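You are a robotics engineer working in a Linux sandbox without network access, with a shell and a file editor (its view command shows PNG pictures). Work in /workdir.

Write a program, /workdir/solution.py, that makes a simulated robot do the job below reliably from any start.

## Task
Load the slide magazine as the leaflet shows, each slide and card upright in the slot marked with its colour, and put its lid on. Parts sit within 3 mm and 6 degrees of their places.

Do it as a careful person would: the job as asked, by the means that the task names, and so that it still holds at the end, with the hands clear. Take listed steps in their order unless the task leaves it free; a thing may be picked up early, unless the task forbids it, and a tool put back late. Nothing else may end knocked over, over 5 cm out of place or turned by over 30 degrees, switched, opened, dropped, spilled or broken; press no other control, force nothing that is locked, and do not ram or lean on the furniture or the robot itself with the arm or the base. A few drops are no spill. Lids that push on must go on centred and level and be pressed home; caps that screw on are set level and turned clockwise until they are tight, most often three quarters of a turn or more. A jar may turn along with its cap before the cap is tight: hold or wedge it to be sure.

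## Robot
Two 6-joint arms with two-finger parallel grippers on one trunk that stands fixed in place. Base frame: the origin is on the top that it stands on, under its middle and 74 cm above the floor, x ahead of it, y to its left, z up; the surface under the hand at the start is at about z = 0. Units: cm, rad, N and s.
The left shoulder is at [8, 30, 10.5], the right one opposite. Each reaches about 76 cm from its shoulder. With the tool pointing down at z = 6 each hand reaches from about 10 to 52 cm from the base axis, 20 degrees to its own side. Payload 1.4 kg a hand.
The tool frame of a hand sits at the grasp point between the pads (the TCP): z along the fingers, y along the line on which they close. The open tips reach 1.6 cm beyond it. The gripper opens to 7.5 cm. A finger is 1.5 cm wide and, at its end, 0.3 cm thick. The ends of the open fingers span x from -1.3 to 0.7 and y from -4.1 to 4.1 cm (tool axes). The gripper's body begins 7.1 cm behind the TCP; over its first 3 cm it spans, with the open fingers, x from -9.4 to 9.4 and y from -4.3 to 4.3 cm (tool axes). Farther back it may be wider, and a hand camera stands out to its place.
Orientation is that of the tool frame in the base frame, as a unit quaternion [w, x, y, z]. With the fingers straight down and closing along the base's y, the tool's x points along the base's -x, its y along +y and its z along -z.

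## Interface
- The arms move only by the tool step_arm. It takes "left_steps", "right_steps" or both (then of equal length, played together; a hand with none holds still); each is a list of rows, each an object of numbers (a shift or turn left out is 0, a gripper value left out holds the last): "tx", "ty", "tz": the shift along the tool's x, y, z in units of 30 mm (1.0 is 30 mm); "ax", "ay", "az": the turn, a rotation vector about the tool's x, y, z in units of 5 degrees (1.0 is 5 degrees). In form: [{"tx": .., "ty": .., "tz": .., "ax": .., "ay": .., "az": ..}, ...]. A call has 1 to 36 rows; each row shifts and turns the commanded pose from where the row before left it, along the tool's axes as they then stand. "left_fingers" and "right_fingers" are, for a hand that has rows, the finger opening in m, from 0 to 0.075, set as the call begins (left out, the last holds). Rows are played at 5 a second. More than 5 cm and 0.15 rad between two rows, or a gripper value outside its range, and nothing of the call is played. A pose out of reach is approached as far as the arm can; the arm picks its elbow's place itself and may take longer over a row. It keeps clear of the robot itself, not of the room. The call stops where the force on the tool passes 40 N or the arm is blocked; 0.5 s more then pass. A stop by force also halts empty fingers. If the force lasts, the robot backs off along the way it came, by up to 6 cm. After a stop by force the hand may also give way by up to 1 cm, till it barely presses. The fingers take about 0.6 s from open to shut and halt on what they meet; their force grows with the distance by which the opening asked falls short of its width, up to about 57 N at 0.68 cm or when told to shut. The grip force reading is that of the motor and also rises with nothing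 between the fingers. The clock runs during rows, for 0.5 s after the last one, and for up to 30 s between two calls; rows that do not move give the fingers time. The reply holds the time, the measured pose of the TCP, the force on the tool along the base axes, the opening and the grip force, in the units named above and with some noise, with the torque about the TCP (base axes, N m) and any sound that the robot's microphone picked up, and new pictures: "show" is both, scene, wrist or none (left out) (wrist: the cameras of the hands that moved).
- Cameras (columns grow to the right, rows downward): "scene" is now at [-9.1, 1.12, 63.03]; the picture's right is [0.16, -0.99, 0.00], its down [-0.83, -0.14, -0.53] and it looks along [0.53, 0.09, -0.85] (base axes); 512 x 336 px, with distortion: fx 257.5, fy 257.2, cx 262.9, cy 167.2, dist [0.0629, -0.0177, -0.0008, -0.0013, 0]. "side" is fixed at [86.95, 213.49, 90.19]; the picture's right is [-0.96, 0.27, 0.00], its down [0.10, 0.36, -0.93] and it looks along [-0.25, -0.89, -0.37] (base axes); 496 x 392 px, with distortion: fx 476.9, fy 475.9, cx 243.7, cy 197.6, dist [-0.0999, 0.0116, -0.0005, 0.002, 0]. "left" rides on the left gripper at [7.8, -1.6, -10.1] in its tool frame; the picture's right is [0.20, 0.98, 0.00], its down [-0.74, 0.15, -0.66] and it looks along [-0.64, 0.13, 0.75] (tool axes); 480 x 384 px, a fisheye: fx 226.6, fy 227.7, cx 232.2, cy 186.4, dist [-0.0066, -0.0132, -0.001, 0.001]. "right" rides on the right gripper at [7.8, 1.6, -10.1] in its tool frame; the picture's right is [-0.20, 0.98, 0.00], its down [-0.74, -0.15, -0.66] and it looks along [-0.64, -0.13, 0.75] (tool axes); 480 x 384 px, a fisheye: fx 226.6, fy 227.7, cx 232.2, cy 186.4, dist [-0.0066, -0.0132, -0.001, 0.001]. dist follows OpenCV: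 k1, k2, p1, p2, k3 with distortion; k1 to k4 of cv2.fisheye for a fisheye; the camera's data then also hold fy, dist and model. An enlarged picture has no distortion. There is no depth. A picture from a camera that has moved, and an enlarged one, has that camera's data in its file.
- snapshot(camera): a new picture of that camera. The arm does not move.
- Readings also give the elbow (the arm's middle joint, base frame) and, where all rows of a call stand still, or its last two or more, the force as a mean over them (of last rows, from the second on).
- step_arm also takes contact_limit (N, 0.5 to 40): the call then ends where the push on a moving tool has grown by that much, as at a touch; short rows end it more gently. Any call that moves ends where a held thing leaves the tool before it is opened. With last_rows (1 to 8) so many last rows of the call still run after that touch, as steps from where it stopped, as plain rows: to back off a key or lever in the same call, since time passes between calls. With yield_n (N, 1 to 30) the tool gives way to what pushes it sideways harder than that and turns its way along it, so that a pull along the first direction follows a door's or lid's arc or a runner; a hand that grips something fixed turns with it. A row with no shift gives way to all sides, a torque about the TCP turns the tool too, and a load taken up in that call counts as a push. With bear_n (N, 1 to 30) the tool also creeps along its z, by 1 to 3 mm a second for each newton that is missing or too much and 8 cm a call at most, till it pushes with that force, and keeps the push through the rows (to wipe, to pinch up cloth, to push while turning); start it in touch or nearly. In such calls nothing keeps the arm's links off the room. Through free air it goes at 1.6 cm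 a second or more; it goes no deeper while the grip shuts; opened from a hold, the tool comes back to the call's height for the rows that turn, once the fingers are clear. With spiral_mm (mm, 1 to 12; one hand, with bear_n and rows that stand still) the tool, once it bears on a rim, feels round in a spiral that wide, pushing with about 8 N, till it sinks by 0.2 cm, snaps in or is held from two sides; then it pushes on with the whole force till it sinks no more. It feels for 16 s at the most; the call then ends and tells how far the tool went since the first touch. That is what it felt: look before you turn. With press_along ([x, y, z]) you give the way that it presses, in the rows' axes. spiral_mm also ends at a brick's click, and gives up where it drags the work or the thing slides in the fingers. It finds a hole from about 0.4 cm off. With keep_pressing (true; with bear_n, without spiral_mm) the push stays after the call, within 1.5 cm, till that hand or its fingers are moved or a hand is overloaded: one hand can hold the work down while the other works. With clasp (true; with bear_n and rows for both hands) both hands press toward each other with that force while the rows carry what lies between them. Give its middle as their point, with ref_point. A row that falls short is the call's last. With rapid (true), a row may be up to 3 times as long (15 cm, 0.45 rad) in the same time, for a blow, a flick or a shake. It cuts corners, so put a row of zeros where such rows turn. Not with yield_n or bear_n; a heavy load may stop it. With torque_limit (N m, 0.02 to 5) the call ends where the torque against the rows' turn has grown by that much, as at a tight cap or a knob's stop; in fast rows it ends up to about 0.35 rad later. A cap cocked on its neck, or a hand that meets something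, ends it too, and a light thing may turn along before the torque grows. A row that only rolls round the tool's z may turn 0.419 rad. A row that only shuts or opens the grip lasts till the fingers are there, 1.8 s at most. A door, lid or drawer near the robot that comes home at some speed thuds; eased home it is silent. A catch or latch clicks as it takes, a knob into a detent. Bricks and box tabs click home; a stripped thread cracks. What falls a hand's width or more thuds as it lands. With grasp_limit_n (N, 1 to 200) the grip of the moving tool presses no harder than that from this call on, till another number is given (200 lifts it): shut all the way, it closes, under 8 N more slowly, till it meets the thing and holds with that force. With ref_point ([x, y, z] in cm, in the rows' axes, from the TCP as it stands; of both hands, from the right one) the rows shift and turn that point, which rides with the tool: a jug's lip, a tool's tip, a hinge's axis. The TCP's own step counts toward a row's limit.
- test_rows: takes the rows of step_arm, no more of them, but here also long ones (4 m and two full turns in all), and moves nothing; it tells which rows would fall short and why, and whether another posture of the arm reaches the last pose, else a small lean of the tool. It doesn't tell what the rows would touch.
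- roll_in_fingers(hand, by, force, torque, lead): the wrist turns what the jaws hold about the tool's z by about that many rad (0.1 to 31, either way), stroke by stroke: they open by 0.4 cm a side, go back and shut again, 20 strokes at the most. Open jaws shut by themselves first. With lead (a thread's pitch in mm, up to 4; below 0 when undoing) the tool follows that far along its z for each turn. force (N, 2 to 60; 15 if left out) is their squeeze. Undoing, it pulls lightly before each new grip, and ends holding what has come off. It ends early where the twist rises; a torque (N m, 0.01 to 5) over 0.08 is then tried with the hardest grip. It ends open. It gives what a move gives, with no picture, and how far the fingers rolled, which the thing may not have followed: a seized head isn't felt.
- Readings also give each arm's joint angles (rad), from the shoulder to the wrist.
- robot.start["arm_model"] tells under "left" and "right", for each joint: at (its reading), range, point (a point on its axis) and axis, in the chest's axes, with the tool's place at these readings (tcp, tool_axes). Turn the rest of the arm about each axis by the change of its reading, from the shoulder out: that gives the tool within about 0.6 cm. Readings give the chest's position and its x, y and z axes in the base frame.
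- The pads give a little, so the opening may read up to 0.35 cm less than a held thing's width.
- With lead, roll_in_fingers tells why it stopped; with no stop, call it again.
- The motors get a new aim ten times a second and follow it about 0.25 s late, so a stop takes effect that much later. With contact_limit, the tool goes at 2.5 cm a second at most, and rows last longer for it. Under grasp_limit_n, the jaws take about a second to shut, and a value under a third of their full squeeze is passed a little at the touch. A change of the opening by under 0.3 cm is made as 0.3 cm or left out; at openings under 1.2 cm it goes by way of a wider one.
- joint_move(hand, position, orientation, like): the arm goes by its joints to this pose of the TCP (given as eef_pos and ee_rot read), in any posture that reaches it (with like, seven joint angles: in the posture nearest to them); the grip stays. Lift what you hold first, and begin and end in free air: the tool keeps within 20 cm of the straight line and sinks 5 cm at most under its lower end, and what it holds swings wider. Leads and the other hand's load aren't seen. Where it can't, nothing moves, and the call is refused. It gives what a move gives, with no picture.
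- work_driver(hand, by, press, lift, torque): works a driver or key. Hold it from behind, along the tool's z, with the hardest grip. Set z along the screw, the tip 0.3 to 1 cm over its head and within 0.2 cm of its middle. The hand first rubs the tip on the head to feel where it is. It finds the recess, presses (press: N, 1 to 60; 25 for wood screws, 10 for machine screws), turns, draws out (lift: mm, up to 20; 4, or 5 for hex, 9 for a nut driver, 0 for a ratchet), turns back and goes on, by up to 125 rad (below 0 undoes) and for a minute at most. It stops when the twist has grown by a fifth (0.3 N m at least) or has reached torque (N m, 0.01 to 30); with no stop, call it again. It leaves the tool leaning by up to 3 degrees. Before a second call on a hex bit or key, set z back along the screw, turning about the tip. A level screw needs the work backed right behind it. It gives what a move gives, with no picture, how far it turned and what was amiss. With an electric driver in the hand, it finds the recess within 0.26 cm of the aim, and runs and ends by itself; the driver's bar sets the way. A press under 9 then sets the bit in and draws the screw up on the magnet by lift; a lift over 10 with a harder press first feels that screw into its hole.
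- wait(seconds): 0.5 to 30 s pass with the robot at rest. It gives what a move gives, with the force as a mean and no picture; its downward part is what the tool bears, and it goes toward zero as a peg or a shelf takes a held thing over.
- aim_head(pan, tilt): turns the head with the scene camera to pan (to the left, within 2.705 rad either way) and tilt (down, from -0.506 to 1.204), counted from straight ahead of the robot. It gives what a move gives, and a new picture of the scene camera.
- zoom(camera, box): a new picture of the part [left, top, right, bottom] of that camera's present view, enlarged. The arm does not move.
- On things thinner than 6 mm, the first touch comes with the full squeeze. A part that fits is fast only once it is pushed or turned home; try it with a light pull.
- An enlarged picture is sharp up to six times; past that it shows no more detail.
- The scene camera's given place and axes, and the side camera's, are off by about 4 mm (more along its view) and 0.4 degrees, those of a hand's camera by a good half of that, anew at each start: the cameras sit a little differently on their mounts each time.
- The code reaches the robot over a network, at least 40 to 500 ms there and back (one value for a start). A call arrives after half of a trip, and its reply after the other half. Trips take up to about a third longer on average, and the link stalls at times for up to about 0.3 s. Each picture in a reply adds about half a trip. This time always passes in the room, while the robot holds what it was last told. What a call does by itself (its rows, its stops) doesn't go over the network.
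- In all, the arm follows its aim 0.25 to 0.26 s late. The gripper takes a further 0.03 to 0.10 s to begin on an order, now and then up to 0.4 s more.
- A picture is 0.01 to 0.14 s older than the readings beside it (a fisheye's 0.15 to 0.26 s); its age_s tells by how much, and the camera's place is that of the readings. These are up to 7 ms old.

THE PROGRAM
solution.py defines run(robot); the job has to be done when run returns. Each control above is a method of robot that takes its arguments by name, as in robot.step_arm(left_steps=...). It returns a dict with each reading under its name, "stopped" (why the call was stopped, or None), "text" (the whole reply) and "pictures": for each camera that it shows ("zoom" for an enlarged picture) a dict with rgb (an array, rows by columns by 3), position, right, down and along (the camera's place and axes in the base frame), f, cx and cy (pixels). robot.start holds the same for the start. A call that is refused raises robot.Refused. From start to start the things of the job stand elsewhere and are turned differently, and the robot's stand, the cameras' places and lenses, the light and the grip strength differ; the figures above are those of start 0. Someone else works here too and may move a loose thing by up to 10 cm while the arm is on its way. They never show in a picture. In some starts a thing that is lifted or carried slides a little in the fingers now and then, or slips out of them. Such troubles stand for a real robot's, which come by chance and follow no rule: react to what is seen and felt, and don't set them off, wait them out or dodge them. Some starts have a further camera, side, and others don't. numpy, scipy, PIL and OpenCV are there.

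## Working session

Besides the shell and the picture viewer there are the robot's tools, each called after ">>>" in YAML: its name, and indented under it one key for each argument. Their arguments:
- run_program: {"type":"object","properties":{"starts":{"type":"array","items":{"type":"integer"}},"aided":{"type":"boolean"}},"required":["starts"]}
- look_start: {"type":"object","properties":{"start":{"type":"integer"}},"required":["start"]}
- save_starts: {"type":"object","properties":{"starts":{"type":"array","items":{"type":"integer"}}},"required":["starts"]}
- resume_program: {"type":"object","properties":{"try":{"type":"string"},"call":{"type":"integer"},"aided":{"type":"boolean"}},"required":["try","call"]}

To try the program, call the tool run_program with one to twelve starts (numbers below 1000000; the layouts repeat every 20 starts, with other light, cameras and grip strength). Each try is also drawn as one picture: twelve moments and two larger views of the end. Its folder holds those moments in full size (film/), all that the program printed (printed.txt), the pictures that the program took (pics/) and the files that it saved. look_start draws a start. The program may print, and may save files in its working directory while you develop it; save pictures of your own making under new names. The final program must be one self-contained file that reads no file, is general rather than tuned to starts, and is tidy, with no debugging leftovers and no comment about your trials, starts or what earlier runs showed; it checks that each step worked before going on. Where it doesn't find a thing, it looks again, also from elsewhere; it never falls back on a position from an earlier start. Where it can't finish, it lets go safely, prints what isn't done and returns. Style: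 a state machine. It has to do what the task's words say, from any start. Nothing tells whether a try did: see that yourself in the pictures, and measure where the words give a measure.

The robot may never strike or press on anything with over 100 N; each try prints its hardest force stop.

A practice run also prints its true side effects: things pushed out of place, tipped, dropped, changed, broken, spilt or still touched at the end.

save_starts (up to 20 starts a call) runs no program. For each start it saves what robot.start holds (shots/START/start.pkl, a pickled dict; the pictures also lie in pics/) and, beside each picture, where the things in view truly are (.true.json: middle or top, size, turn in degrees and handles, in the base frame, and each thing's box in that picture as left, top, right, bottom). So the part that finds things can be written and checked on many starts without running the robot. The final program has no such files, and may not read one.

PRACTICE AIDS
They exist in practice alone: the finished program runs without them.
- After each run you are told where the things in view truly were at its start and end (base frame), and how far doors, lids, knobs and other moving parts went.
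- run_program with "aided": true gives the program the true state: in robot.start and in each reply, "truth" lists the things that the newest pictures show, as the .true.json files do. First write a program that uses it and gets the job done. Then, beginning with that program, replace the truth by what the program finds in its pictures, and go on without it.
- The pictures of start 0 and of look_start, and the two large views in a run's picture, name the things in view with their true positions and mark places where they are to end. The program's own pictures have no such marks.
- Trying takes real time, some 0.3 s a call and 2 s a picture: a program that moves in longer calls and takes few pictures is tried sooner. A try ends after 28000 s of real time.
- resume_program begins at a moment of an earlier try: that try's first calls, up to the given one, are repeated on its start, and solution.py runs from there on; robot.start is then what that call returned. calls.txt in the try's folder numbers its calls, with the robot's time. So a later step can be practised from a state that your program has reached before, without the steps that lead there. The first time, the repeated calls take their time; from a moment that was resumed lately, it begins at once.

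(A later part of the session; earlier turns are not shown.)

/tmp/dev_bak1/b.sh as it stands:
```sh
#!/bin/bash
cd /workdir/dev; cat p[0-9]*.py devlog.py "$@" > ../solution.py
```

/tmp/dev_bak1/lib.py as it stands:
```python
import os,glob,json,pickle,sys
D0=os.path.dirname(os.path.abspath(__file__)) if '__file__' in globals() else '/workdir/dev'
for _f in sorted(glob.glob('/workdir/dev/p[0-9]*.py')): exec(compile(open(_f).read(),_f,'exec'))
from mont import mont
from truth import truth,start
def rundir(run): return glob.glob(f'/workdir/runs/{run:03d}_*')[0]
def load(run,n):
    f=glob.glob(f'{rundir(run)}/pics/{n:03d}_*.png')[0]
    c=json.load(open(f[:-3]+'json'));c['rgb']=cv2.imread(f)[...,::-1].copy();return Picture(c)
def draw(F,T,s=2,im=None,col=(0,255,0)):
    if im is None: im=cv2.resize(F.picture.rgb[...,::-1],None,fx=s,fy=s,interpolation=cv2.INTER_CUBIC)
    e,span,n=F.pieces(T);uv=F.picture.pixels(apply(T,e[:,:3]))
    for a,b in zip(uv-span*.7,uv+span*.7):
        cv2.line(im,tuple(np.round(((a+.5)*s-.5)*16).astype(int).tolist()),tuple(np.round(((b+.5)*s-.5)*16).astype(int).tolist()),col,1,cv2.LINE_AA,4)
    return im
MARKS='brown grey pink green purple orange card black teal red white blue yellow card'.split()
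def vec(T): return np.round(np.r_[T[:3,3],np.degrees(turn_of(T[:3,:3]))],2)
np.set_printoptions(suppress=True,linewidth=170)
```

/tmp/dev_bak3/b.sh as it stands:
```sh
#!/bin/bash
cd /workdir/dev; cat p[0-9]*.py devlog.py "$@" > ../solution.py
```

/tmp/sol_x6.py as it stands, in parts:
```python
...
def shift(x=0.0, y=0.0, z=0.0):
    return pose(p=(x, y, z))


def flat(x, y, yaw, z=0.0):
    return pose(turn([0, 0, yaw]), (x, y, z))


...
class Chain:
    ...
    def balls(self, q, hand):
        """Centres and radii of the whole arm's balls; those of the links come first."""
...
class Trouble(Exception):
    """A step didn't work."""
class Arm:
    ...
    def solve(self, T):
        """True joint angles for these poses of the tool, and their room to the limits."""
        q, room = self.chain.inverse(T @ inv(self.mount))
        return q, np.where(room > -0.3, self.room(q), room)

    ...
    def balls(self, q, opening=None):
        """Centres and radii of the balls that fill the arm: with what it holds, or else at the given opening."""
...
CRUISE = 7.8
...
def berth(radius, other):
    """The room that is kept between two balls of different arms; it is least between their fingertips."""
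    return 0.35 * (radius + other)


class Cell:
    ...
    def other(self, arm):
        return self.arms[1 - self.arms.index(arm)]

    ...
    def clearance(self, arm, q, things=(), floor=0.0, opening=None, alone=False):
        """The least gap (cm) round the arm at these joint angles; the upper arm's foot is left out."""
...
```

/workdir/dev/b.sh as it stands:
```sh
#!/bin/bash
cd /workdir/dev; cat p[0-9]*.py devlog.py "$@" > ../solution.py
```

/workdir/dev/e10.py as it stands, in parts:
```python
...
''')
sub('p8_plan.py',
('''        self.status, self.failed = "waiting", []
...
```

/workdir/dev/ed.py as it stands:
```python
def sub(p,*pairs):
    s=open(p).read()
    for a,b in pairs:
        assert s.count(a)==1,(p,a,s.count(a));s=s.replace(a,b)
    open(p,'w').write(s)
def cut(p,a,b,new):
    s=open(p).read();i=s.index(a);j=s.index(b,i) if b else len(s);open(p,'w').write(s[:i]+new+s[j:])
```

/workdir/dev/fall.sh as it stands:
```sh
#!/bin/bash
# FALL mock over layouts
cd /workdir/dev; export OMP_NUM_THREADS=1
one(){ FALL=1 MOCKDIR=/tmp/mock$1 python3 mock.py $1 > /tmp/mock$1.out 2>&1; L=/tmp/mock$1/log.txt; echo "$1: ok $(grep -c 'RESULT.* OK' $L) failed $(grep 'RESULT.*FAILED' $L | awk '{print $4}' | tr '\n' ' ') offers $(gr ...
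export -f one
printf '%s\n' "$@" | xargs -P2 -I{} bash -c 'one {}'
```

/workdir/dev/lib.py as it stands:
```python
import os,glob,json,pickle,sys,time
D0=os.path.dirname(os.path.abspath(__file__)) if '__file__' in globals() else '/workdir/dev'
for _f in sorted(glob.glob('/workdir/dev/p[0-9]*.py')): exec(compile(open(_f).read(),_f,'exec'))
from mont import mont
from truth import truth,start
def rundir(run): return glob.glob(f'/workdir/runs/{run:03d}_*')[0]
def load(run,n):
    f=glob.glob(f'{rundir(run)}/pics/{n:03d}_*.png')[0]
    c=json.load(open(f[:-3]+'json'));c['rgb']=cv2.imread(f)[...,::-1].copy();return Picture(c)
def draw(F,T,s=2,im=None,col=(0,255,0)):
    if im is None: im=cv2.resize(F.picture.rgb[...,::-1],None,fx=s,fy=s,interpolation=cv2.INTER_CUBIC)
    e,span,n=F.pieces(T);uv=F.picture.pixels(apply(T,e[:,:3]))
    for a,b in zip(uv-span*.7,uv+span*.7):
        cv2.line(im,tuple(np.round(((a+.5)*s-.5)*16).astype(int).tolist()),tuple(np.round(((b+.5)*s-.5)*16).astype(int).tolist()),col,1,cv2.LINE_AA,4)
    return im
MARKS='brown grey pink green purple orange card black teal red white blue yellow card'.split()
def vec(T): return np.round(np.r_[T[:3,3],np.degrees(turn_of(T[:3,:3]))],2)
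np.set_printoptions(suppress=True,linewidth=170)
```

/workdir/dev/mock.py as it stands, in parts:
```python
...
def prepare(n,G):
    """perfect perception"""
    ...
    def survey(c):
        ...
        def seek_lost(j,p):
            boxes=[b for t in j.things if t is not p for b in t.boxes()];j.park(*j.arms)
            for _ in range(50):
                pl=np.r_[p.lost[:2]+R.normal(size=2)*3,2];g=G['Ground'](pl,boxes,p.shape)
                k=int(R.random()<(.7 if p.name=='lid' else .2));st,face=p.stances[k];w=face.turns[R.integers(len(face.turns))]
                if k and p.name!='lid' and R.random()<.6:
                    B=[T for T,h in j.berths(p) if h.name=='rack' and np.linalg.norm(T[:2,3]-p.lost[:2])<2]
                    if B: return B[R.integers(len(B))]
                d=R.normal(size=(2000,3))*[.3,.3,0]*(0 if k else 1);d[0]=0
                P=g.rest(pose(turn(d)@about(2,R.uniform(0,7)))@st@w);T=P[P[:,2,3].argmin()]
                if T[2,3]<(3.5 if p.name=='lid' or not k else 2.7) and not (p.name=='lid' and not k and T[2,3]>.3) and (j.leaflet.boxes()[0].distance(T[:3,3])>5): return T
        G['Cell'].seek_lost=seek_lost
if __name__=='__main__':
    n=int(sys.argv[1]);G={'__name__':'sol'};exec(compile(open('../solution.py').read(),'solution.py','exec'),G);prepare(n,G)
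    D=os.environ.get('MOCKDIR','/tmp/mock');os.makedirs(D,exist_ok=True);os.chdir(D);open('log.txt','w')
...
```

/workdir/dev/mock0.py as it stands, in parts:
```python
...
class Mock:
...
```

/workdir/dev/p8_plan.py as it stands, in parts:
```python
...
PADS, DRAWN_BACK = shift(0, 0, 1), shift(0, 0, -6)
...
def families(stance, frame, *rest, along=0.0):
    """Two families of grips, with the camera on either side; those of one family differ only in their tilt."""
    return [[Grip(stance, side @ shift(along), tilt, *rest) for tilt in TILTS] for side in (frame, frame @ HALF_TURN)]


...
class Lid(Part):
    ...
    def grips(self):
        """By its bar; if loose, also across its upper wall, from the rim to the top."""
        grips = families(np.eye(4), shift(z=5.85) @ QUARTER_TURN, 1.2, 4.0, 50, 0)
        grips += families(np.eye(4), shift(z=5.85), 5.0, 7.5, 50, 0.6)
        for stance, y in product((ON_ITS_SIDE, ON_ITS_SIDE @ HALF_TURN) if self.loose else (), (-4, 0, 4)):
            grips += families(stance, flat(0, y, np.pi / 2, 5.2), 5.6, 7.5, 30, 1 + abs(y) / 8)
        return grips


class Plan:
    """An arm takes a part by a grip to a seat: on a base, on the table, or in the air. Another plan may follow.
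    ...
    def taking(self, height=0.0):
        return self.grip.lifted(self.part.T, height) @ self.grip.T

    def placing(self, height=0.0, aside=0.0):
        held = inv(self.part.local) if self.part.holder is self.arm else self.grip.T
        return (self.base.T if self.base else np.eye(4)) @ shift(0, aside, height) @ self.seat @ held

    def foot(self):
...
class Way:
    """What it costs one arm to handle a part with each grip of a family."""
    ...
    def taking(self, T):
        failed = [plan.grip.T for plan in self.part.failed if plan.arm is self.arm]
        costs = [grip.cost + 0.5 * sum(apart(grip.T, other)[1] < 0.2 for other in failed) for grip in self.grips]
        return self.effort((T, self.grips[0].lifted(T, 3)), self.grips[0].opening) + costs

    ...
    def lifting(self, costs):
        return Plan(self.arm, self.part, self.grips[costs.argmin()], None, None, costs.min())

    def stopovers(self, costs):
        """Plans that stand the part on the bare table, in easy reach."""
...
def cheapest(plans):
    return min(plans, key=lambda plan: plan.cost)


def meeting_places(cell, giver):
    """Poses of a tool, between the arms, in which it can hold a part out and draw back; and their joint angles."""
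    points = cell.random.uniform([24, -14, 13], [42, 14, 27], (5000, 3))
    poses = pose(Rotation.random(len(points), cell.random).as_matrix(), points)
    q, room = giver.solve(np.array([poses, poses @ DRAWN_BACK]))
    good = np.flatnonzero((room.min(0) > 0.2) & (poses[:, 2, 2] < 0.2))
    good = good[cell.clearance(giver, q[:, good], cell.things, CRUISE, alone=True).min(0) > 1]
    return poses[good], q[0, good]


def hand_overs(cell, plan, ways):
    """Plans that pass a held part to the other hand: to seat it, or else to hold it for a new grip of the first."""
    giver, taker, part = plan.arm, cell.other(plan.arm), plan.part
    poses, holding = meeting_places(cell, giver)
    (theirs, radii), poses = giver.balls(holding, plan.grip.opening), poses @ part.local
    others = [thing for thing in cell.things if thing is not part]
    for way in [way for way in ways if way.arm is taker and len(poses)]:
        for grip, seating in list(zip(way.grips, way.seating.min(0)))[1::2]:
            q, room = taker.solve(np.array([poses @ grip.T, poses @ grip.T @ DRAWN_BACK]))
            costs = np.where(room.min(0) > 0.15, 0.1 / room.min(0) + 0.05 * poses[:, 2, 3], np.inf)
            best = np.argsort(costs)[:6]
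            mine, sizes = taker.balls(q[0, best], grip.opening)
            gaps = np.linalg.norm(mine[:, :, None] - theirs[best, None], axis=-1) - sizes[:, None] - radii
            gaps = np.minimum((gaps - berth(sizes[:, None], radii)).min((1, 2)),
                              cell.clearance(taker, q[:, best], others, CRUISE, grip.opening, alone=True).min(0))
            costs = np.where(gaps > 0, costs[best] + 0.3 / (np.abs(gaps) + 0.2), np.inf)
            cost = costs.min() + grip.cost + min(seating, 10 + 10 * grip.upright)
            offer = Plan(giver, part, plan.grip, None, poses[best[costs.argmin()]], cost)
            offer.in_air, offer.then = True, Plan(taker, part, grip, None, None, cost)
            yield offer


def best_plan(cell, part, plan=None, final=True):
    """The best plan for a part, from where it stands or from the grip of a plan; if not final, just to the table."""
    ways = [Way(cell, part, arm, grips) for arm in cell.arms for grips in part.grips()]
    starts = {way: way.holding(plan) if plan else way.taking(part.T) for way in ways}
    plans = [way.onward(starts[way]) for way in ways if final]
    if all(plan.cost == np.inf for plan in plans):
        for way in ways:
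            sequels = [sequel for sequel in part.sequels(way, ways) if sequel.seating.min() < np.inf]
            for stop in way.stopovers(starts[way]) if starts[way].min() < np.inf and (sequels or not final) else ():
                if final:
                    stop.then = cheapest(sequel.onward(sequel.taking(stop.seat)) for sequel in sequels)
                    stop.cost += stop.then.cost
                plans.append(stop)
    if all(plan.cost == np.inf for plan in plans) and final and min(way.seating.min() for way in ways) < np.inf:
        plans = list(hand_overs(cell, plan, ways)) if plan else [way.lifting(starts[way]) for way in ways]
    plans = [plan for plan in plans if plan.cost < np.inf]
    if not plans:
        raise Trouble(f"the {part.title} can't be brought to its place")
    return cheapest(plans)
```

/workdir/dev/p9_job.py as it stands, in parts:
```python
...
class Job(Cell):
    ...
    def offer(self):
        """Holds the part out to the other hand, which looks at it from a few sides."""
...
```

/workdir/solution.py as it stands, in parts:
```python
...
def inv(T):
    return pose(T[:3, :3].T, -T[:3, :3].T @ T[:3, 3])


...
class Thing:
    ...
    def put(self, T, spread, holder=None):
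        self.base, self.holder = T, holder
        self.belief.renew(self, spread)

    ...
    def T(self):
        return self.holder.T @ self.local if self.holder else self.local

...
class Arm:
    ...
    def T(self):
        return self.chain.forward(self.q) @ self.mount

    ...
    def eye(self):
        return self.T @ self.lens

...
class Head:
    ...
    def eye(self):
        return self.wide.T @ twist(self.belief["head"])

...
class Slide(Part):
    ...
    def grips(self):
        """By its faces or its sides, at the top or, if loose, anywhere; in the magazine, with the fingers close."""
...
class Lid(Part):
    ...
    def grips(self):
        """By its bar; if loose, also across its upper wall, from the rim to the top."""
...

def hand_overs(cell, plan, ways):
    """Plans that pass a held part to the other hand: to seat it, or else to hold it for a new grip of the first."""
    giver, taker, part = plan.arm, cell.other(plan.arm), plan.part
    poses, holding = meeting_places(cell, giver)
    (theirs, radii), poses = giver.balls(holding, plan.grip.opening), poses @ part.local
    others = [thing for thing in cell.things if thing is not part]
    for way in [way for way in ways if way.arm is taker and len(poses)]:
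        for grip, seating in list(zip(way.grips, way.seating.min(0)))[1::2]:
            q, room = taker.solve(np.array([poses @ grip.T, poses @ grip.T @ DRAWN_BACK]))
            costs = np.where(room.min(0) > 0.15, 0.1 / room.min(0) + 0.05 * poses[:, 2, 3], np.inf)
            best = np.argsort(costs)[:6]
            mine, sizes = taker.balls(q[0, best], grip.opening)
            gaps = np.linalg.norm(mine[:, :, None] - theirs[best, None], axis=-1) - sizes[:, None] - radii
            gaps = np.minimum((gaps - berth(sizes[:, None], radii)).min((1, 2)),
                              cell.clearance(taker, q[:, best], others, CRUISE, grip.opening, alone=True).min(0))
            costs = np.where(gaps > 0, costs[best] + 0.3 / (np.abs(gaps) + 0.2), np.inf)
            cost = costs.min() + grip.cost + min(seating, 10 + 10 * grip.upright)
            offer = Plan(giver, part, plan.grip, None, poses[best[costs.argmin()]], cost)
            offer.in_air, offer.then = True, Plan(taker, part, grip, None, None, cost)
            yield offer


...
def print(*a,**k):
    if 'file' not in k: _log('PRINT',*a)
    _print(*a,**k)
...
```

```bash
cd /workdir/dev; cat > ho.py <<'EOF'
import sys,os
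from lib import *
import mock
from mock0 import Mock
n=int(sys.argv[1]);G={'__name__':'sol'};exec(compile(open('../solution.py').read(),'solution.py','exec'),G);mock.prepare(n,G)
os.chdir('/tmp/mock0')
j=G['Job'](Mock(n));G['_D']['job']=j;j.survey()
for t in list(j.things):
    if isinstance(t,G['Slide']): j.things.remove(t)
p=j.lid;p.fallen=True
ways=[G['Way'](j,p,a,g) for a in j.arms for g in p.grips()]
for w in ways:
    if w.grips[0].upright: print(w.arm.hand,w.grips[0].width,np.round(w.seating.min(0),1))
for w in ways:
    if w.grips[0].upright: continue
    o=[]
    for g in w.grips[5:18:3]:
        p.put(inv(g.T),np.eye(6)*1e-4,w.arm);w.arm.held=p;w.arm.opening=5.6
        pl=G['Plan'](w.arm,p,g,None,None,0)
        hs=list(G['hand_overs'](j,pl,[x for x in ways if x.grips[0].upright]))
        b=min(hs,key=lambda h:h.cost);o.append(f'{b.cost:5.1f}/{sum(h.cost<10 for h in hs):2d}');w.arm.held=None
    print(w.arm.hand,np.round(w.grips[9].T[:3,3],1),np.round(w.grips[9].T[:3,0]),*o)
EOF
time python3 ho.py 2
```

```text
left 1.2 [inf inf inf inf inf inf inf inf inf 1.5 1.1 1.  1.2 inf inf inf inf inf inf inf inf inf inf inf inf]
left 1.2 [inf inf inf inf inf inf inf inf inf 1.5 1.1 1.  1.2 inf inf inf inf inf inf inf inf inf inf inf inf]
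left 5.0 [inf inf inf inf inf inf inf inf inf inf inf inf inf inf inf inf inf inf inf inf inf inf inf inf inf]
left 5.0 [inf inf inf inf inf inf inf inf inf inf inf inf inf inf inf inf inf inf inf inf inf inf inf inf inf]
right 1.2 [inf inf inf inf inf inf inf inf inf inf inf inf inf inf inf inf inf inf inf inf inf inf inf inf inf]
right 1.2 [inf inf inf inf inf inf inf inf inf inf inf inf inf inf inf inf inf inf inf inf inf inf inf inf inf]
right 5.0 [inf inf inf inf inf inf inf inf inf inf inf inf inf inf inf inf inf inf inf 3.9 2.9 2.9 2.9 2.9 3.1]
right 5.0 [inf inf inf inf inf inf inf inf inf inf inf inf inf inf inf inf inf inf inf 3.9 2.9 2.9 2.9 2.9 3.1]
left [-3.5 -4.1  2.8] [0. 1. 0.]   5.2/ 4  21.2/ 0  21.2/ 0  21.1/ 0   6.0/ 3
left [-3.5 -3.9  2.8] [-0. -1. -0.]   5.3/ 3   5.3/ 3   5.4/ 3   5.1/ 3   5.1/ 3
left [-3.5 -0.1  2.8] [0. 1. 0.]   5.9/ 2  21.8/ 0  21.9/ 0  21.7/ 0  21.8/ 0
left [-3.5  0.1  2.8] [-0. -1. -0.]   5.4/ 3   5.1/ 3   5.2/ 3   5.3/ 3   5.1/ 3
left [-3.5  3.9  2.8] [0. 1. 0.]   5.3/ 3  21.1/ 0  21.0/ 0  21.2/ 0  21.2/ 0
left [-3.5  4.1  2.8] [-0. -1. -0.]   5.4/ 3   5.5/ 3   5.4/ 3   5.2/ 3   5.2/ 3
left [3.5 4.1 2.8] [ 0. -1.  0.]   5.4/ 4  21.0/ 0  21.2/ 0  21.2/ 0   5.7/ 3
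left [3.5 3.9 2.8] [-0.  1. -0.]   5.5/ 3   5.5/ 3   5.2/ 3   5.2/ 3   5.3/ 3
left [3.5 0.1 2.8] [ 0. -1.  0.]   5.3/ 4   5.6/ 3  22.1/ 0  21.7/ 0  22.0/ 0
left [ 3.5 -0.1  2.8] [-0.  1. -0.]   5.4/ 3   5.2/ 3   5.1/ 3   5.2/ 3   5.0/ 3
left [ 3.5 -3.9  2.8] [ 0. -1.  0.]   5.3/ 3   5.6/ 3  21.0/ 0  21.2/ 0  21.0/ 0
left [ 3.5 -4.1  2.8] [-0.  1. -0.]   5.5/ 3   5.3/ 3   5.2/ 3   5.3/ 3   5.1/ 3
right [-3.5 -4.1  2.8] [0. 1. 0.]   2.1/ 2   2.0/ 2   2.0/ 4   2.0/ 4   1.9/ 4
right [-3.5 -3.9  2.8] [-0. -1. -0.]   2.3/ 2   2.2/ 2  21.2/ 0   2.6/ 1   2.3/ 1
right [-3.5 -0.1  2.8] [0. 1. 0.]  21.6/ 0  21.5/ 0  21.7/ 0  21.5/ 0  21.4/ 0
right [-3.5  0.1  2.8] [-0. -1. -0.]  21.8/ 0  21.8/ 0  22.2/ 0  22.0/ 0  21.8/ 0
right [-3.5  3.9  2.8] [0. 1. 0.]   2.1/ 2   2.0/ 3   2.0/ 4   1.8/ 4   2.0/ 4
right [-3.5  4.1  2.8] [-0. -1. -0.]   2.2/ 1   2.3/ 2  21.3/ 0  21.1/ 0   2.1/ 2
right [3.5 4.1 2.8] [ 0. -1.  0.]   2.0/ 3   2.0/ 2   2.0/ 4   1.9/ 4   1.9/ 4
right [3.5 3.9 2.8] [-0.  1. -0.]   2.3/ 2   2.3/ 1  21.2/ 0  21.3/ 0  21.3/ 0
right [3.5 0.1 2.8] [ 0. -1.  0.]  21.6/ 0  21.5/ 0  21.4/ 0  21.5/ 0  21.5/ 0
right [ 3.5 -0.1  2.8] [-0.  1. -0.]  21.9/ 0  21.7/ 0  21.8/ 0  22.0/ 0  21.7/ 0
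right [ 3.5 -3.9  2.8] [ 0. -1.  0.]   2.2/ 2   2.1/ 4   1.9/ 4   1.9/ 4   1.9/ 4
right [ 3.5 -4.1  2.8] [-0.  1. -0.]   2.4/ 3   2.1/ 2   2.2/ 1  21.2/ 0   2.3/ 1
real	1m33.169s
user	1m32.423s
sys	0m0.904s
```

```bash
cd /workdir/dev; python3 - <<'EOF'
from ed import *
cut('p8_plan.py','def hand_overs(cell, plan, ways):',None,'''def hand_overs(cell, plan, ways):
    """Plans that pass the part from the grip of a plan to the other hand, one for each of its ways that will do."""
    giver, taker, part = plan.arm, cell.other(plan.arm), plan.part
    poses, holding = meeting_places(cell, giver)
    (theirs, radii), poses = giver.balls(holding, plan.grip.opening), poses @ plan.held()
    others = [thing for thing in cell.things if thing is not part]
    for way in [way for way in ways if way.arm is taker and len(poses)]:
        offers, onward = [], way.seating.min(0) if way.grips[0].upright else np.zeros(len(way.grips))
        for k in np.flatnonzero(onward < np.inf)[::1 if way.grips[0].upright else 3]:
            grip = way.grips[k]
            q, room = taker.solve(np.array([poses @ grip.T, poses @ grip.T @ DRAWN_BACK]))
            costs = np.where(room.min(0) > 0.15, 0.1 / room.min(0) + 0.05 * poses[:, 2, 3], np.inf)
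            best = np.argsort(costs)[:6]
            mine, sizes = taker.balls(q[0, best], grip.opening)
            gaps = np.linalg.norm(mine[:, :, None] - theirs[best, None], axis=-1) - sizes[:, None] - radii
            gaps = np.minimum((gaps - berth(sizes[:, None], radii)).min((1, 2)),
                              cell.clearance(taker, q[:, best], others, CRUISE, grip.opening, alone=True).min(0))
            costs = np.where(gaps > 0, costs[best] + 0.3 / (np.abs(gaps) + 0.2), np.inf) + grip.cost + onward[k]
            offers.append(Plan(giver, part, plan.grip, None, poses[best[costs.argmin()]], costs.min()))
            offers[-1].in_air, offers[-1].then = True, Plan(taker, part, grip, None, None, 0)
        yield from possible(offers)[:1]


def relays(cell, plan, ways, starts):
    """Plans that lead, by passing the part from hand to hand, to a grip in which it can be seated."""
    seating = [way for way in ways if way.seating.min() < np.inf]
    if plan:
        direct = list(hand_overs(cell, plan, seating))
        if direct:
            return direct
        steps = hand_overs(cell, plan, [way for way in ways if not way.grips[0].upright])
    else:
        steps = [way.lifting(starts[way]) for way in ways]
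    steps = possible(steps)[:20] if seating else []
    for step in steps:
        step.cost += min((offer.cost for offer in hand_overs(cell, step.then or step, seating)), default=20)
    return steps


def best_plan(cell, part, plan=None, final=True):
    """The best plan for a part, from where it stands or from the grip of a plan; if not final, just to the table."""
    ways = [Way(cell, part, arm, grips) for arm in cell.arms for grips in part.grips()]
    starts = {way: way.holding(plan) if plan else way.taking(part.T) for way in ways}
    plans = [way.onward(starts[way]) for way in ways if final]
    if not possible(plans):
        for way in ways:
            sequels = [sequel for sequel in part.sequels(way, ways) if sequel.seating.min() < np.inf]
            for stop in way.stopovers(starts[way]) if starts[way].min() < np.inf and (sequels or not final) else ():
                if final:
                    stop.then = cheapest(sequel.onward(sequel.taking(stop.seat)) for sequel in sequels)
                    stop.cost += stop.then.cost
                plans.append(stop)
    plans = possible(plans) or possible(relays(cell, plan, ways, starts) if final else [])
    if not plans:
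        raise Trouble(f"the {part.title} can't be brought to its place")
    return plans[0]
''')
sub('p8_plan.py',('''def meeting_places(''','''def possible(plans):
    """The plans that can be carried out, the cheapest first."""
    return sorted((plan for plan in plans if plan.cost < np.inf), key=lambda plan: plan.cost)


def meeting_places('''),
('''    def placing(self, height=0.0, aside=0.0):
        held = inv(self.part.local) if self.part.holder is self.arm else self.grip.T
        return (self.base.T if self.base else np.eye(4)) @ shift(0, aside, height) @ self.seat @ held
''','''    def held(self):
        """The part's pose in the tool frame, as it is or as it will be."""
        return self.part.local if self.part.holder is self.arm else inv(self.grip.T)

    def placing(self, height=0.0, aside=0.0):
        return (self.base.T if self.base else np.eye(4)) @ shift(0, aside, height) @ self.seat @ inv(self.held())
'''),
('''self.loose else (), (-4, 0, 4)):
            grips += families(stance, flat(0, y, np.pi / 2, 5.2), 5.6, 7.5, 30, 1 + abs(y) / 8)''','''self.loose else (), (-4, 4)):
            grips += families(stance, flat(0, y, np.pi / 2, 5.2), 5.6, 7.5, 40, 1.5)'''))
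EOF
./b.sh x8.py; ./fall.sh 2 14; grep -E "RESULT|FOUND|PRINT|OFFER" /tmp/mock{2,14}/log.txt | cut -c1-150; ./b.sh x6.py; ./fall.sh 17 6
```

```text
14: ok 0 failed lid  offers 0 tb 0 [72 0s] END cpu 9.907338487
2: ok 1 failed  offers 3 tb 0 [159 0s] END cpu 16.964401433
/tmp/mock2/log.txt:[22 0s] PRINT Trouble: practice drop
/tmp/mock2/log.txt:[28 0s] FOUND lid [36.2  6.9  3.6] up [0. 0. 1.] n [-0.16  0.99  0.  ] None snap [0.1 0. ] truth ([38.9, 4.7, 3.6], -130.0, 0)
/tmp/mock2/log.txt:[36 0s] RESULT lid held again 1
/tmp/mock2/log.txt:[40 0s] PRINT Trouble: practice drop
/tmp/mock2/log.txt:[46 0s] FOUND lid [37.2 21.6  3.3] up [ 0.16  0.99 -0.  ] n [-0.99  0.16  0.  ] None snap [0.1 0. ] truth ([38.9, 4.7, 3.6], -130.0
/tmp/mock2/log.txt:[53 0s] OFFER left lid op=5.529999999999999 taker=[  3.59   4.49   2.8   75.73 -58.11 -58.11] w=5.6 up=False at=[  38.17   -4.29   
/tmp/mock2/log.txt:[70 0s] OFFER right lid op=5.529999999999999 taker=[  -0.     -0.2     7.55 -122.05  122.05   10.68] w=1.2 up=True at=[  35.07   -6
/tmp/mock2/log.txt:[87 0s] RESULT lid held again 3
/tmp/mock2/log.txt:[91 0s] PRINT Trouble: practice drop
/tmp/mock2/log.txt:[97 0s] FOUND lid [29.1  3.7  3.3] up [ 0.59 -0.81 -0.  ] n [0.81 0.59 0.  ] None snap [0.1 0. ] truth ([38.9, 4.7, 3.6], -130.0, 0
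/tmp/mock2/log.txt:[108 0s] RESULT lid held again 1
/tmp/mock2/log.txt:[112 0s] PRINT Trouble: practice drop
/tmp/mock2/log.txt:[118 0s] FOUND lid [27.3  7.3  3.3] up [-0.94  0.34 -0.  ] n [-0.34 -0.94  0.  ] None snap [0.1 0. ] truth ([38.9, 4.7, 3.6], -130.
/tmp/mock2/log.txt:[125 0s] OFFER right lid op=5.529999999999999 taker=[  0.     0.2    7.55 122.05 122.05 -10.68] w=1.2 up=True at=[ 32.79  -2.02  13
/tmp/mock2/log.txt:[158 0s] RESULT lid OK 2 ([38.9, 4.7, 3.6], -130.0, 0)
/tmp/mock2/log.txt:[159 0s] PRINT The magazine is loaded and its lid is on.
/tmp/mock14/log.txt:[22 0s] PRINT Trouble: practice drop
/tmp/mock14/log.txt:[28 0s] FOUND lid [36.3 -4.2  3.6] up [0. 0. 1.] n [0.27 0.96 0.  ] None snap [0.1 0. ] truth ([36.0, -16.9, 3.6], 109.0, 0)
/tmp/mock14/log.txt:[42 0s] RESULT lid held again 1
/tmp/mock14/log.txt:[46 0s] PRINT Trouble: practice drop
/tmp/mock14/log.txt:[52 0s] FOUND lid [35.3  2.6  3.3] up [ 0.63 -0.78 -0.  ] n [0.78 0.63 0.  ] None snap [0.1 0. ] truth ([36.0, -16.9, 3.6], 109.0,
/tmp/mock14/log.txt:[62 0s] RESULT lid held again 1
/tmp/mock14/log.txt:[66 0s] PRINT Trouble: practice drop
/tmp/mock14/log.txt:[72 0s] PRINT The lid isn't in sight.
/tmp/mock14/log.txt:[72 0s] RESULT lid FAILED ([36.0, -16.9, 3.6], 109.0, 0)
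/tmp/mock14/log.txt:[72 0s] PRINT The magazine is loaded and its lid is on.
17: ok 7 failed  offers 7 tb 1 [472 0s] END cpu 43.380146114000006
6: ok 15 failed  offers 15 tb 0 [935 0s] END cpu 145.086314013
```

```bash
cd /workdir/dev; tail -30 /tmp/mock17/log.txt | cut -c1-220
```

```text
              ~~~~~~~~~~~~~~~~~~~^^^^^^^^^^^^^^^^^^^^^^^^^^^^^^^^^^^^^^^^^^^
  File "solution.py", line 2236, in call
    try: r=f(**kw)
           ~^^^^^^
  File "/workdir/dev/mock.py", line 44, in step_arm
    return super().step_arm(**k)
           ~~~~~~~~~~~~~~~~^^^^^
  File "/workdir/dev/mock0.py", line 18, in step_arm
    s.q[h],room=C.inverse(T);assert room>0
                                    ^^^^^^
AssertionError

[472 0s] PRINT ns)
    ~~~~~~~~~^^^^^^^^^^^^^^^^^^^^^^^^^^^^^^^^^^^
  File "solution.py", line 1163, in play
    self.take(self.robot.step_arm(**{self.hand + "_steps": rows}, **options))
              ~~~~~~~~~~~~~~~~~~~^^^^^^^^^^^^^^^^^^^^^^^^^^^^^^^^^^^^^^^^^^^
  File "solution.py", line 2236, in call
    try: r=f(**kw)
           ~^^^^^^
  File "/workdir/dev/mock.py", line 44, in step_arm
    return super().step_arm(**k)
           ~~~~~~~~~~~~~~~~^^^^^
  File "/workdir/dev/mock0.py", line 18, in step_arm
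    s.q[h],room=C.inverse(T);assert room>0
                                    ^^^^^^
AssertionError

[472 0s] TRUTH [{'name': 'slide magazine', 'centre': [20.0, -20.9, 1.9], 'size': [10.8, 16.5, 3.8], 'yaw': -138.0, 'tilt': 0, 'foot_top_z': [0.0, 3.8], 'box': [208, 235, 270, 277]}, {'name': 'index card', 'centre': [61.3
[472 0s] END cpu 43.380146114000006
```

```bash
cd /workdir/dev; tail -62 /tmp/mock17/log.txt | head -34 | cut -c1-250; cat mock0.py
```

```text
[446 0s]     route 0.0s len 2.63/2.63 floor [10.  3.] 3.0 things 5.7
[448 0s]     route 0.0s len 0.79/0.79 floor [3.  1.8] 1.8 things 1.8
[450 0s]     route 0.0s len 0.43/0.43 floor [2.  4.1] 2.0 things 2.0
[452 0s] TAKE_OVER right black op=4.93 off=[ 0.01  0.   -0.    0.   -0.02  0.01]
[460 0s] CHOOSE left black op=0.22999999999999998
[460 0s]     route 0.0s len 1.79/1.79 floor [ 3.6 11.1] 3.6 things 3.6
[461 0s] CARRY left black op=0.22999999999999998 off=[ 18.91   4.07   7.93 -12.84  34.89 147.19]
[461 0s]     route 0.1s len 3.60/3.58 floor [1.2 0.2] 0.2 things 2.0
[464 0s] ALIGN left black op=0.22999999999999998 off=[-0.01  1.4   6.62 -0.02  0.01 -0.  ]
[467 0s] INSERT left black op=0.22999999999999998 off=[-0.05 -0.07  2.92 -1.05  0.24 -0.04]
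[468 0s]     dip 1.43 [ 0.06  0.11  2.92 -1.05  0.24 -0.04] -> [ 0.03 -0.06  1.54  0.47 -0.17 -0.06] [ 0 28 -1  0  0  0] lag [-1  0  1  0  0  0] [0 0 1 0 0 0] [0 0] [0, 0, 0]
[469 0s]     dip 0.54 [ 0.03 -0.06  1.54  0.47 -0.17 -0.06] -> [ 0.02 -0.13  1.03  1.02 -0.33 -0.07] [ 0 11 -1  0  0  0] lag [0 0 1 0 0 0] [0 0 1 0 0 0] [0 0] [0, 0, 0]
[471 0s] RELEASE left black op=0.22999999999999998 off=[-0.03  0.09  1.03  1.02 -0.33 -0.07]
[472 0s] Traceback (most recent call last):
  File "solution.py", line 2322, in run
    _D['job']=job;job.run()
                  ~~~~~~~^^
  File "solution.py", line 1884, in run
    state = state()
  File "solution.py", line 2311, in g
    return f(self,*a,**kw)
  File "solution.py", line 2098, in release
    arm.go(shift(0, 0, 2.8) @ arm.T, speed=1.5)
    ~~~~~~^^^^^^^^^^^^^^^^^^^^^^^^^^^^^^^^^^^^^
  File "solution.py", line 1185, in go
    self.follow(self.line(*poses), speed, **options)
    ~~~~~~~~~~~^^^^^^^^^^^^^^^^^^^^^^^^^^^^^^^^^^^^^
  File "solution.py", line 1174, in follow
    self.play(self.rows(path, speed), **options)
    ~~~~~~~~~^^^^^^^^^^^^^^^^^^^^^^^^^^^^^^^^^^^
  File "solution.py", line 1163, in play
    self.take(self.robot.step_arm(**{self.hand + "_steps": rows}, **options))
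              ~~~~~~~~~~~~~~~~~~~^^^^^^^^^^^^^^^^^^^^^^^^^^^^^^^^^^^^^^^^^^^
  File "solution.py", line 2236, in call
import sys
from lib import *
class Mock:
    class Refused(Exception): pass
    def __init__(s,n):
        s.start=start(n);s.C={h:Chain(s.start,h) for h in('left','right')};s.q={h:np.array(s.start[h+'_joint angles'])[JOINTS] for h in s.C};s.o={h:7.5 for h in s.C};s.t=truth(n)
    def rep(s):
        r=dict(stopped=None,truth=s.t)
        for h in s.C: r.update({h+'_joint angles':np.insert(s.q[h],2,0),h+'_eef_pos':s.C[h].forward(s.q[h])[:3,3],h+'_opening':s.o[h],h+'_gripper_force':0,h+'_ft_force':[0,0,0],h+'_wrist_torque':[0,0,0]})
        return r
    def joint_move(s,**k): return s.rep()
    wait=joint_move
    def step_arm(s,**k):
        for h,C in s.C.items():
            T=C.forward(s.q[h])
            for r in k.get(h+'_steps',[]):
                v=np.array(list(r.values()))*ROW_UNITS;assert np.linalg.norm(v[:3])<5 and np.linalg.norm(v[3:])<.15;T=T@twist(v)
            s.q[h],room=C.inverse(T);assert room>0
        return s.rep()
    def aim_head(s,**k): return s.snapshot('scene')
    def snapshot(s,camera): return dict(s.rep(),pictures={camera:s.start['pictures'][camera]})
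    def zoom(s,camera,box):
        p=dict(s.start['pictures'][camera])
        if camera in s.C:
            T=s.C[camera].forward(s.q[camera])@s.C[camera].camera;p.update(position=T[:3,3],right=T[:3,0],down=T[:3,1],along=T[:3,2])
        return dict(pictures=dict(zoom=p),truth=s.t)
if __name__=='__main__':
    exec(open('../solution.py').read());Belief.learn=lambda *a:None;run(Mock(int(sys.argv[1])))
```

```bash
cd /workdir/dev; sed -i 's/assert room>0$/assert room>-0.05/' mock0.py; ./b.sh x8.py; timeout 570 ./fall.sh $(seq 0 18) | sort -n
```

```text
0: ok 0 failed lid  offers 1 tb 0 [90 0s] END cpu 21.351735677
1: ok 0 failed lid  offers 1 tb 0 [100 0s] END cpu 23.844955675
2: ok 1 failed  offers 3 tb 0 [159 0s] END cpu 25.077064466
3: ok 1 failed  offers 1 tb 0 [123 0s] END cpu 16.845621307
4: ok 1 failed  offers 0 tb 0 [107 0s] END cpu 11.527326716
5: ok 0 failed  offers 0 tb 0 [4 0s] END cpu 4.265824681
6: ok 1 failed  offers 2 tb 0 [164 0s] END cpu 25.848571919999998
7: ok 0 failed lid  offers 1 tb 0 [70 0s] END cpu 18.23528111
8: ok 0 failed lid  offers 1 tb 0 [64 0s] END cpu 18.232777818
9: ok 0 failed lid  offers 0 tb 0 [28 0s] END cpu 10.170830247
10: ok 0 failed lid  offers 1 tb 0 [105 0s] END cpu 20.321900448
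11: ok 1 failed  offers 0 tb 0 [115 0s] END cpu 13.332255223999999
12: ok 0 failed lid  offers 1 tb 0 [62 0s] END cpu 19.726815699
13: ok 0 failed lid  offers 1 tb 0 [93 0s] END cpu 20.28856409
14: ok 0 failed lid  offers 0 tb 0 [72 0s] END cpu 16.023767197
15: ok 0 failed lid  offers 1 tb 0 [64 0s] END cpu 18.369049663000002
16: ok 1 failed  offers 2 tb 0 [151 0s] END cpu 20.402007969
17: ok 1 failed  offers 1 tb 0 [138 0s] END cpu 12.865411742000001
18: ok 0 failed lid  offers 1 tb 0 [65 0s] END cpu 19.160521253000002
```

```bash
cd /workdir/dev; for n in 0 1 7 8 9 10 12 13 15 18; do echo "$n: $(grep PRINT /tmp/mock$n/log.txt | grep -v -E 'practice|loaded' | cut -d' ' -f4- | uniq -c | tr '\n' ';')"; done
```

```text
0:       1 The lid isn't in sight.;
1:       1 The lid isn't in sight.;
7:       1 The lid isn't in sight.;
8:       1 The lid isn't in sight.;
9:       1 The lid isn't in sight.;
10:       1 The lid isn't in sight.;
12:       1 The lid isn't in sight.;
13:       1 Trouble: the lid can't be brought to its place;      1 The lid isn't in sight.;
15:       1 The lid isn't in sight.;
18:       1 The lid isn't in sight.;
```

```bash
cd /workdir/dev; sed -i 's/R.normal(size=2)\*3,2\]/R.normal(size=2)*(3+.2*_),2]/' mock.py; ./b.sh x8.py
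```

```text
(no output)
```

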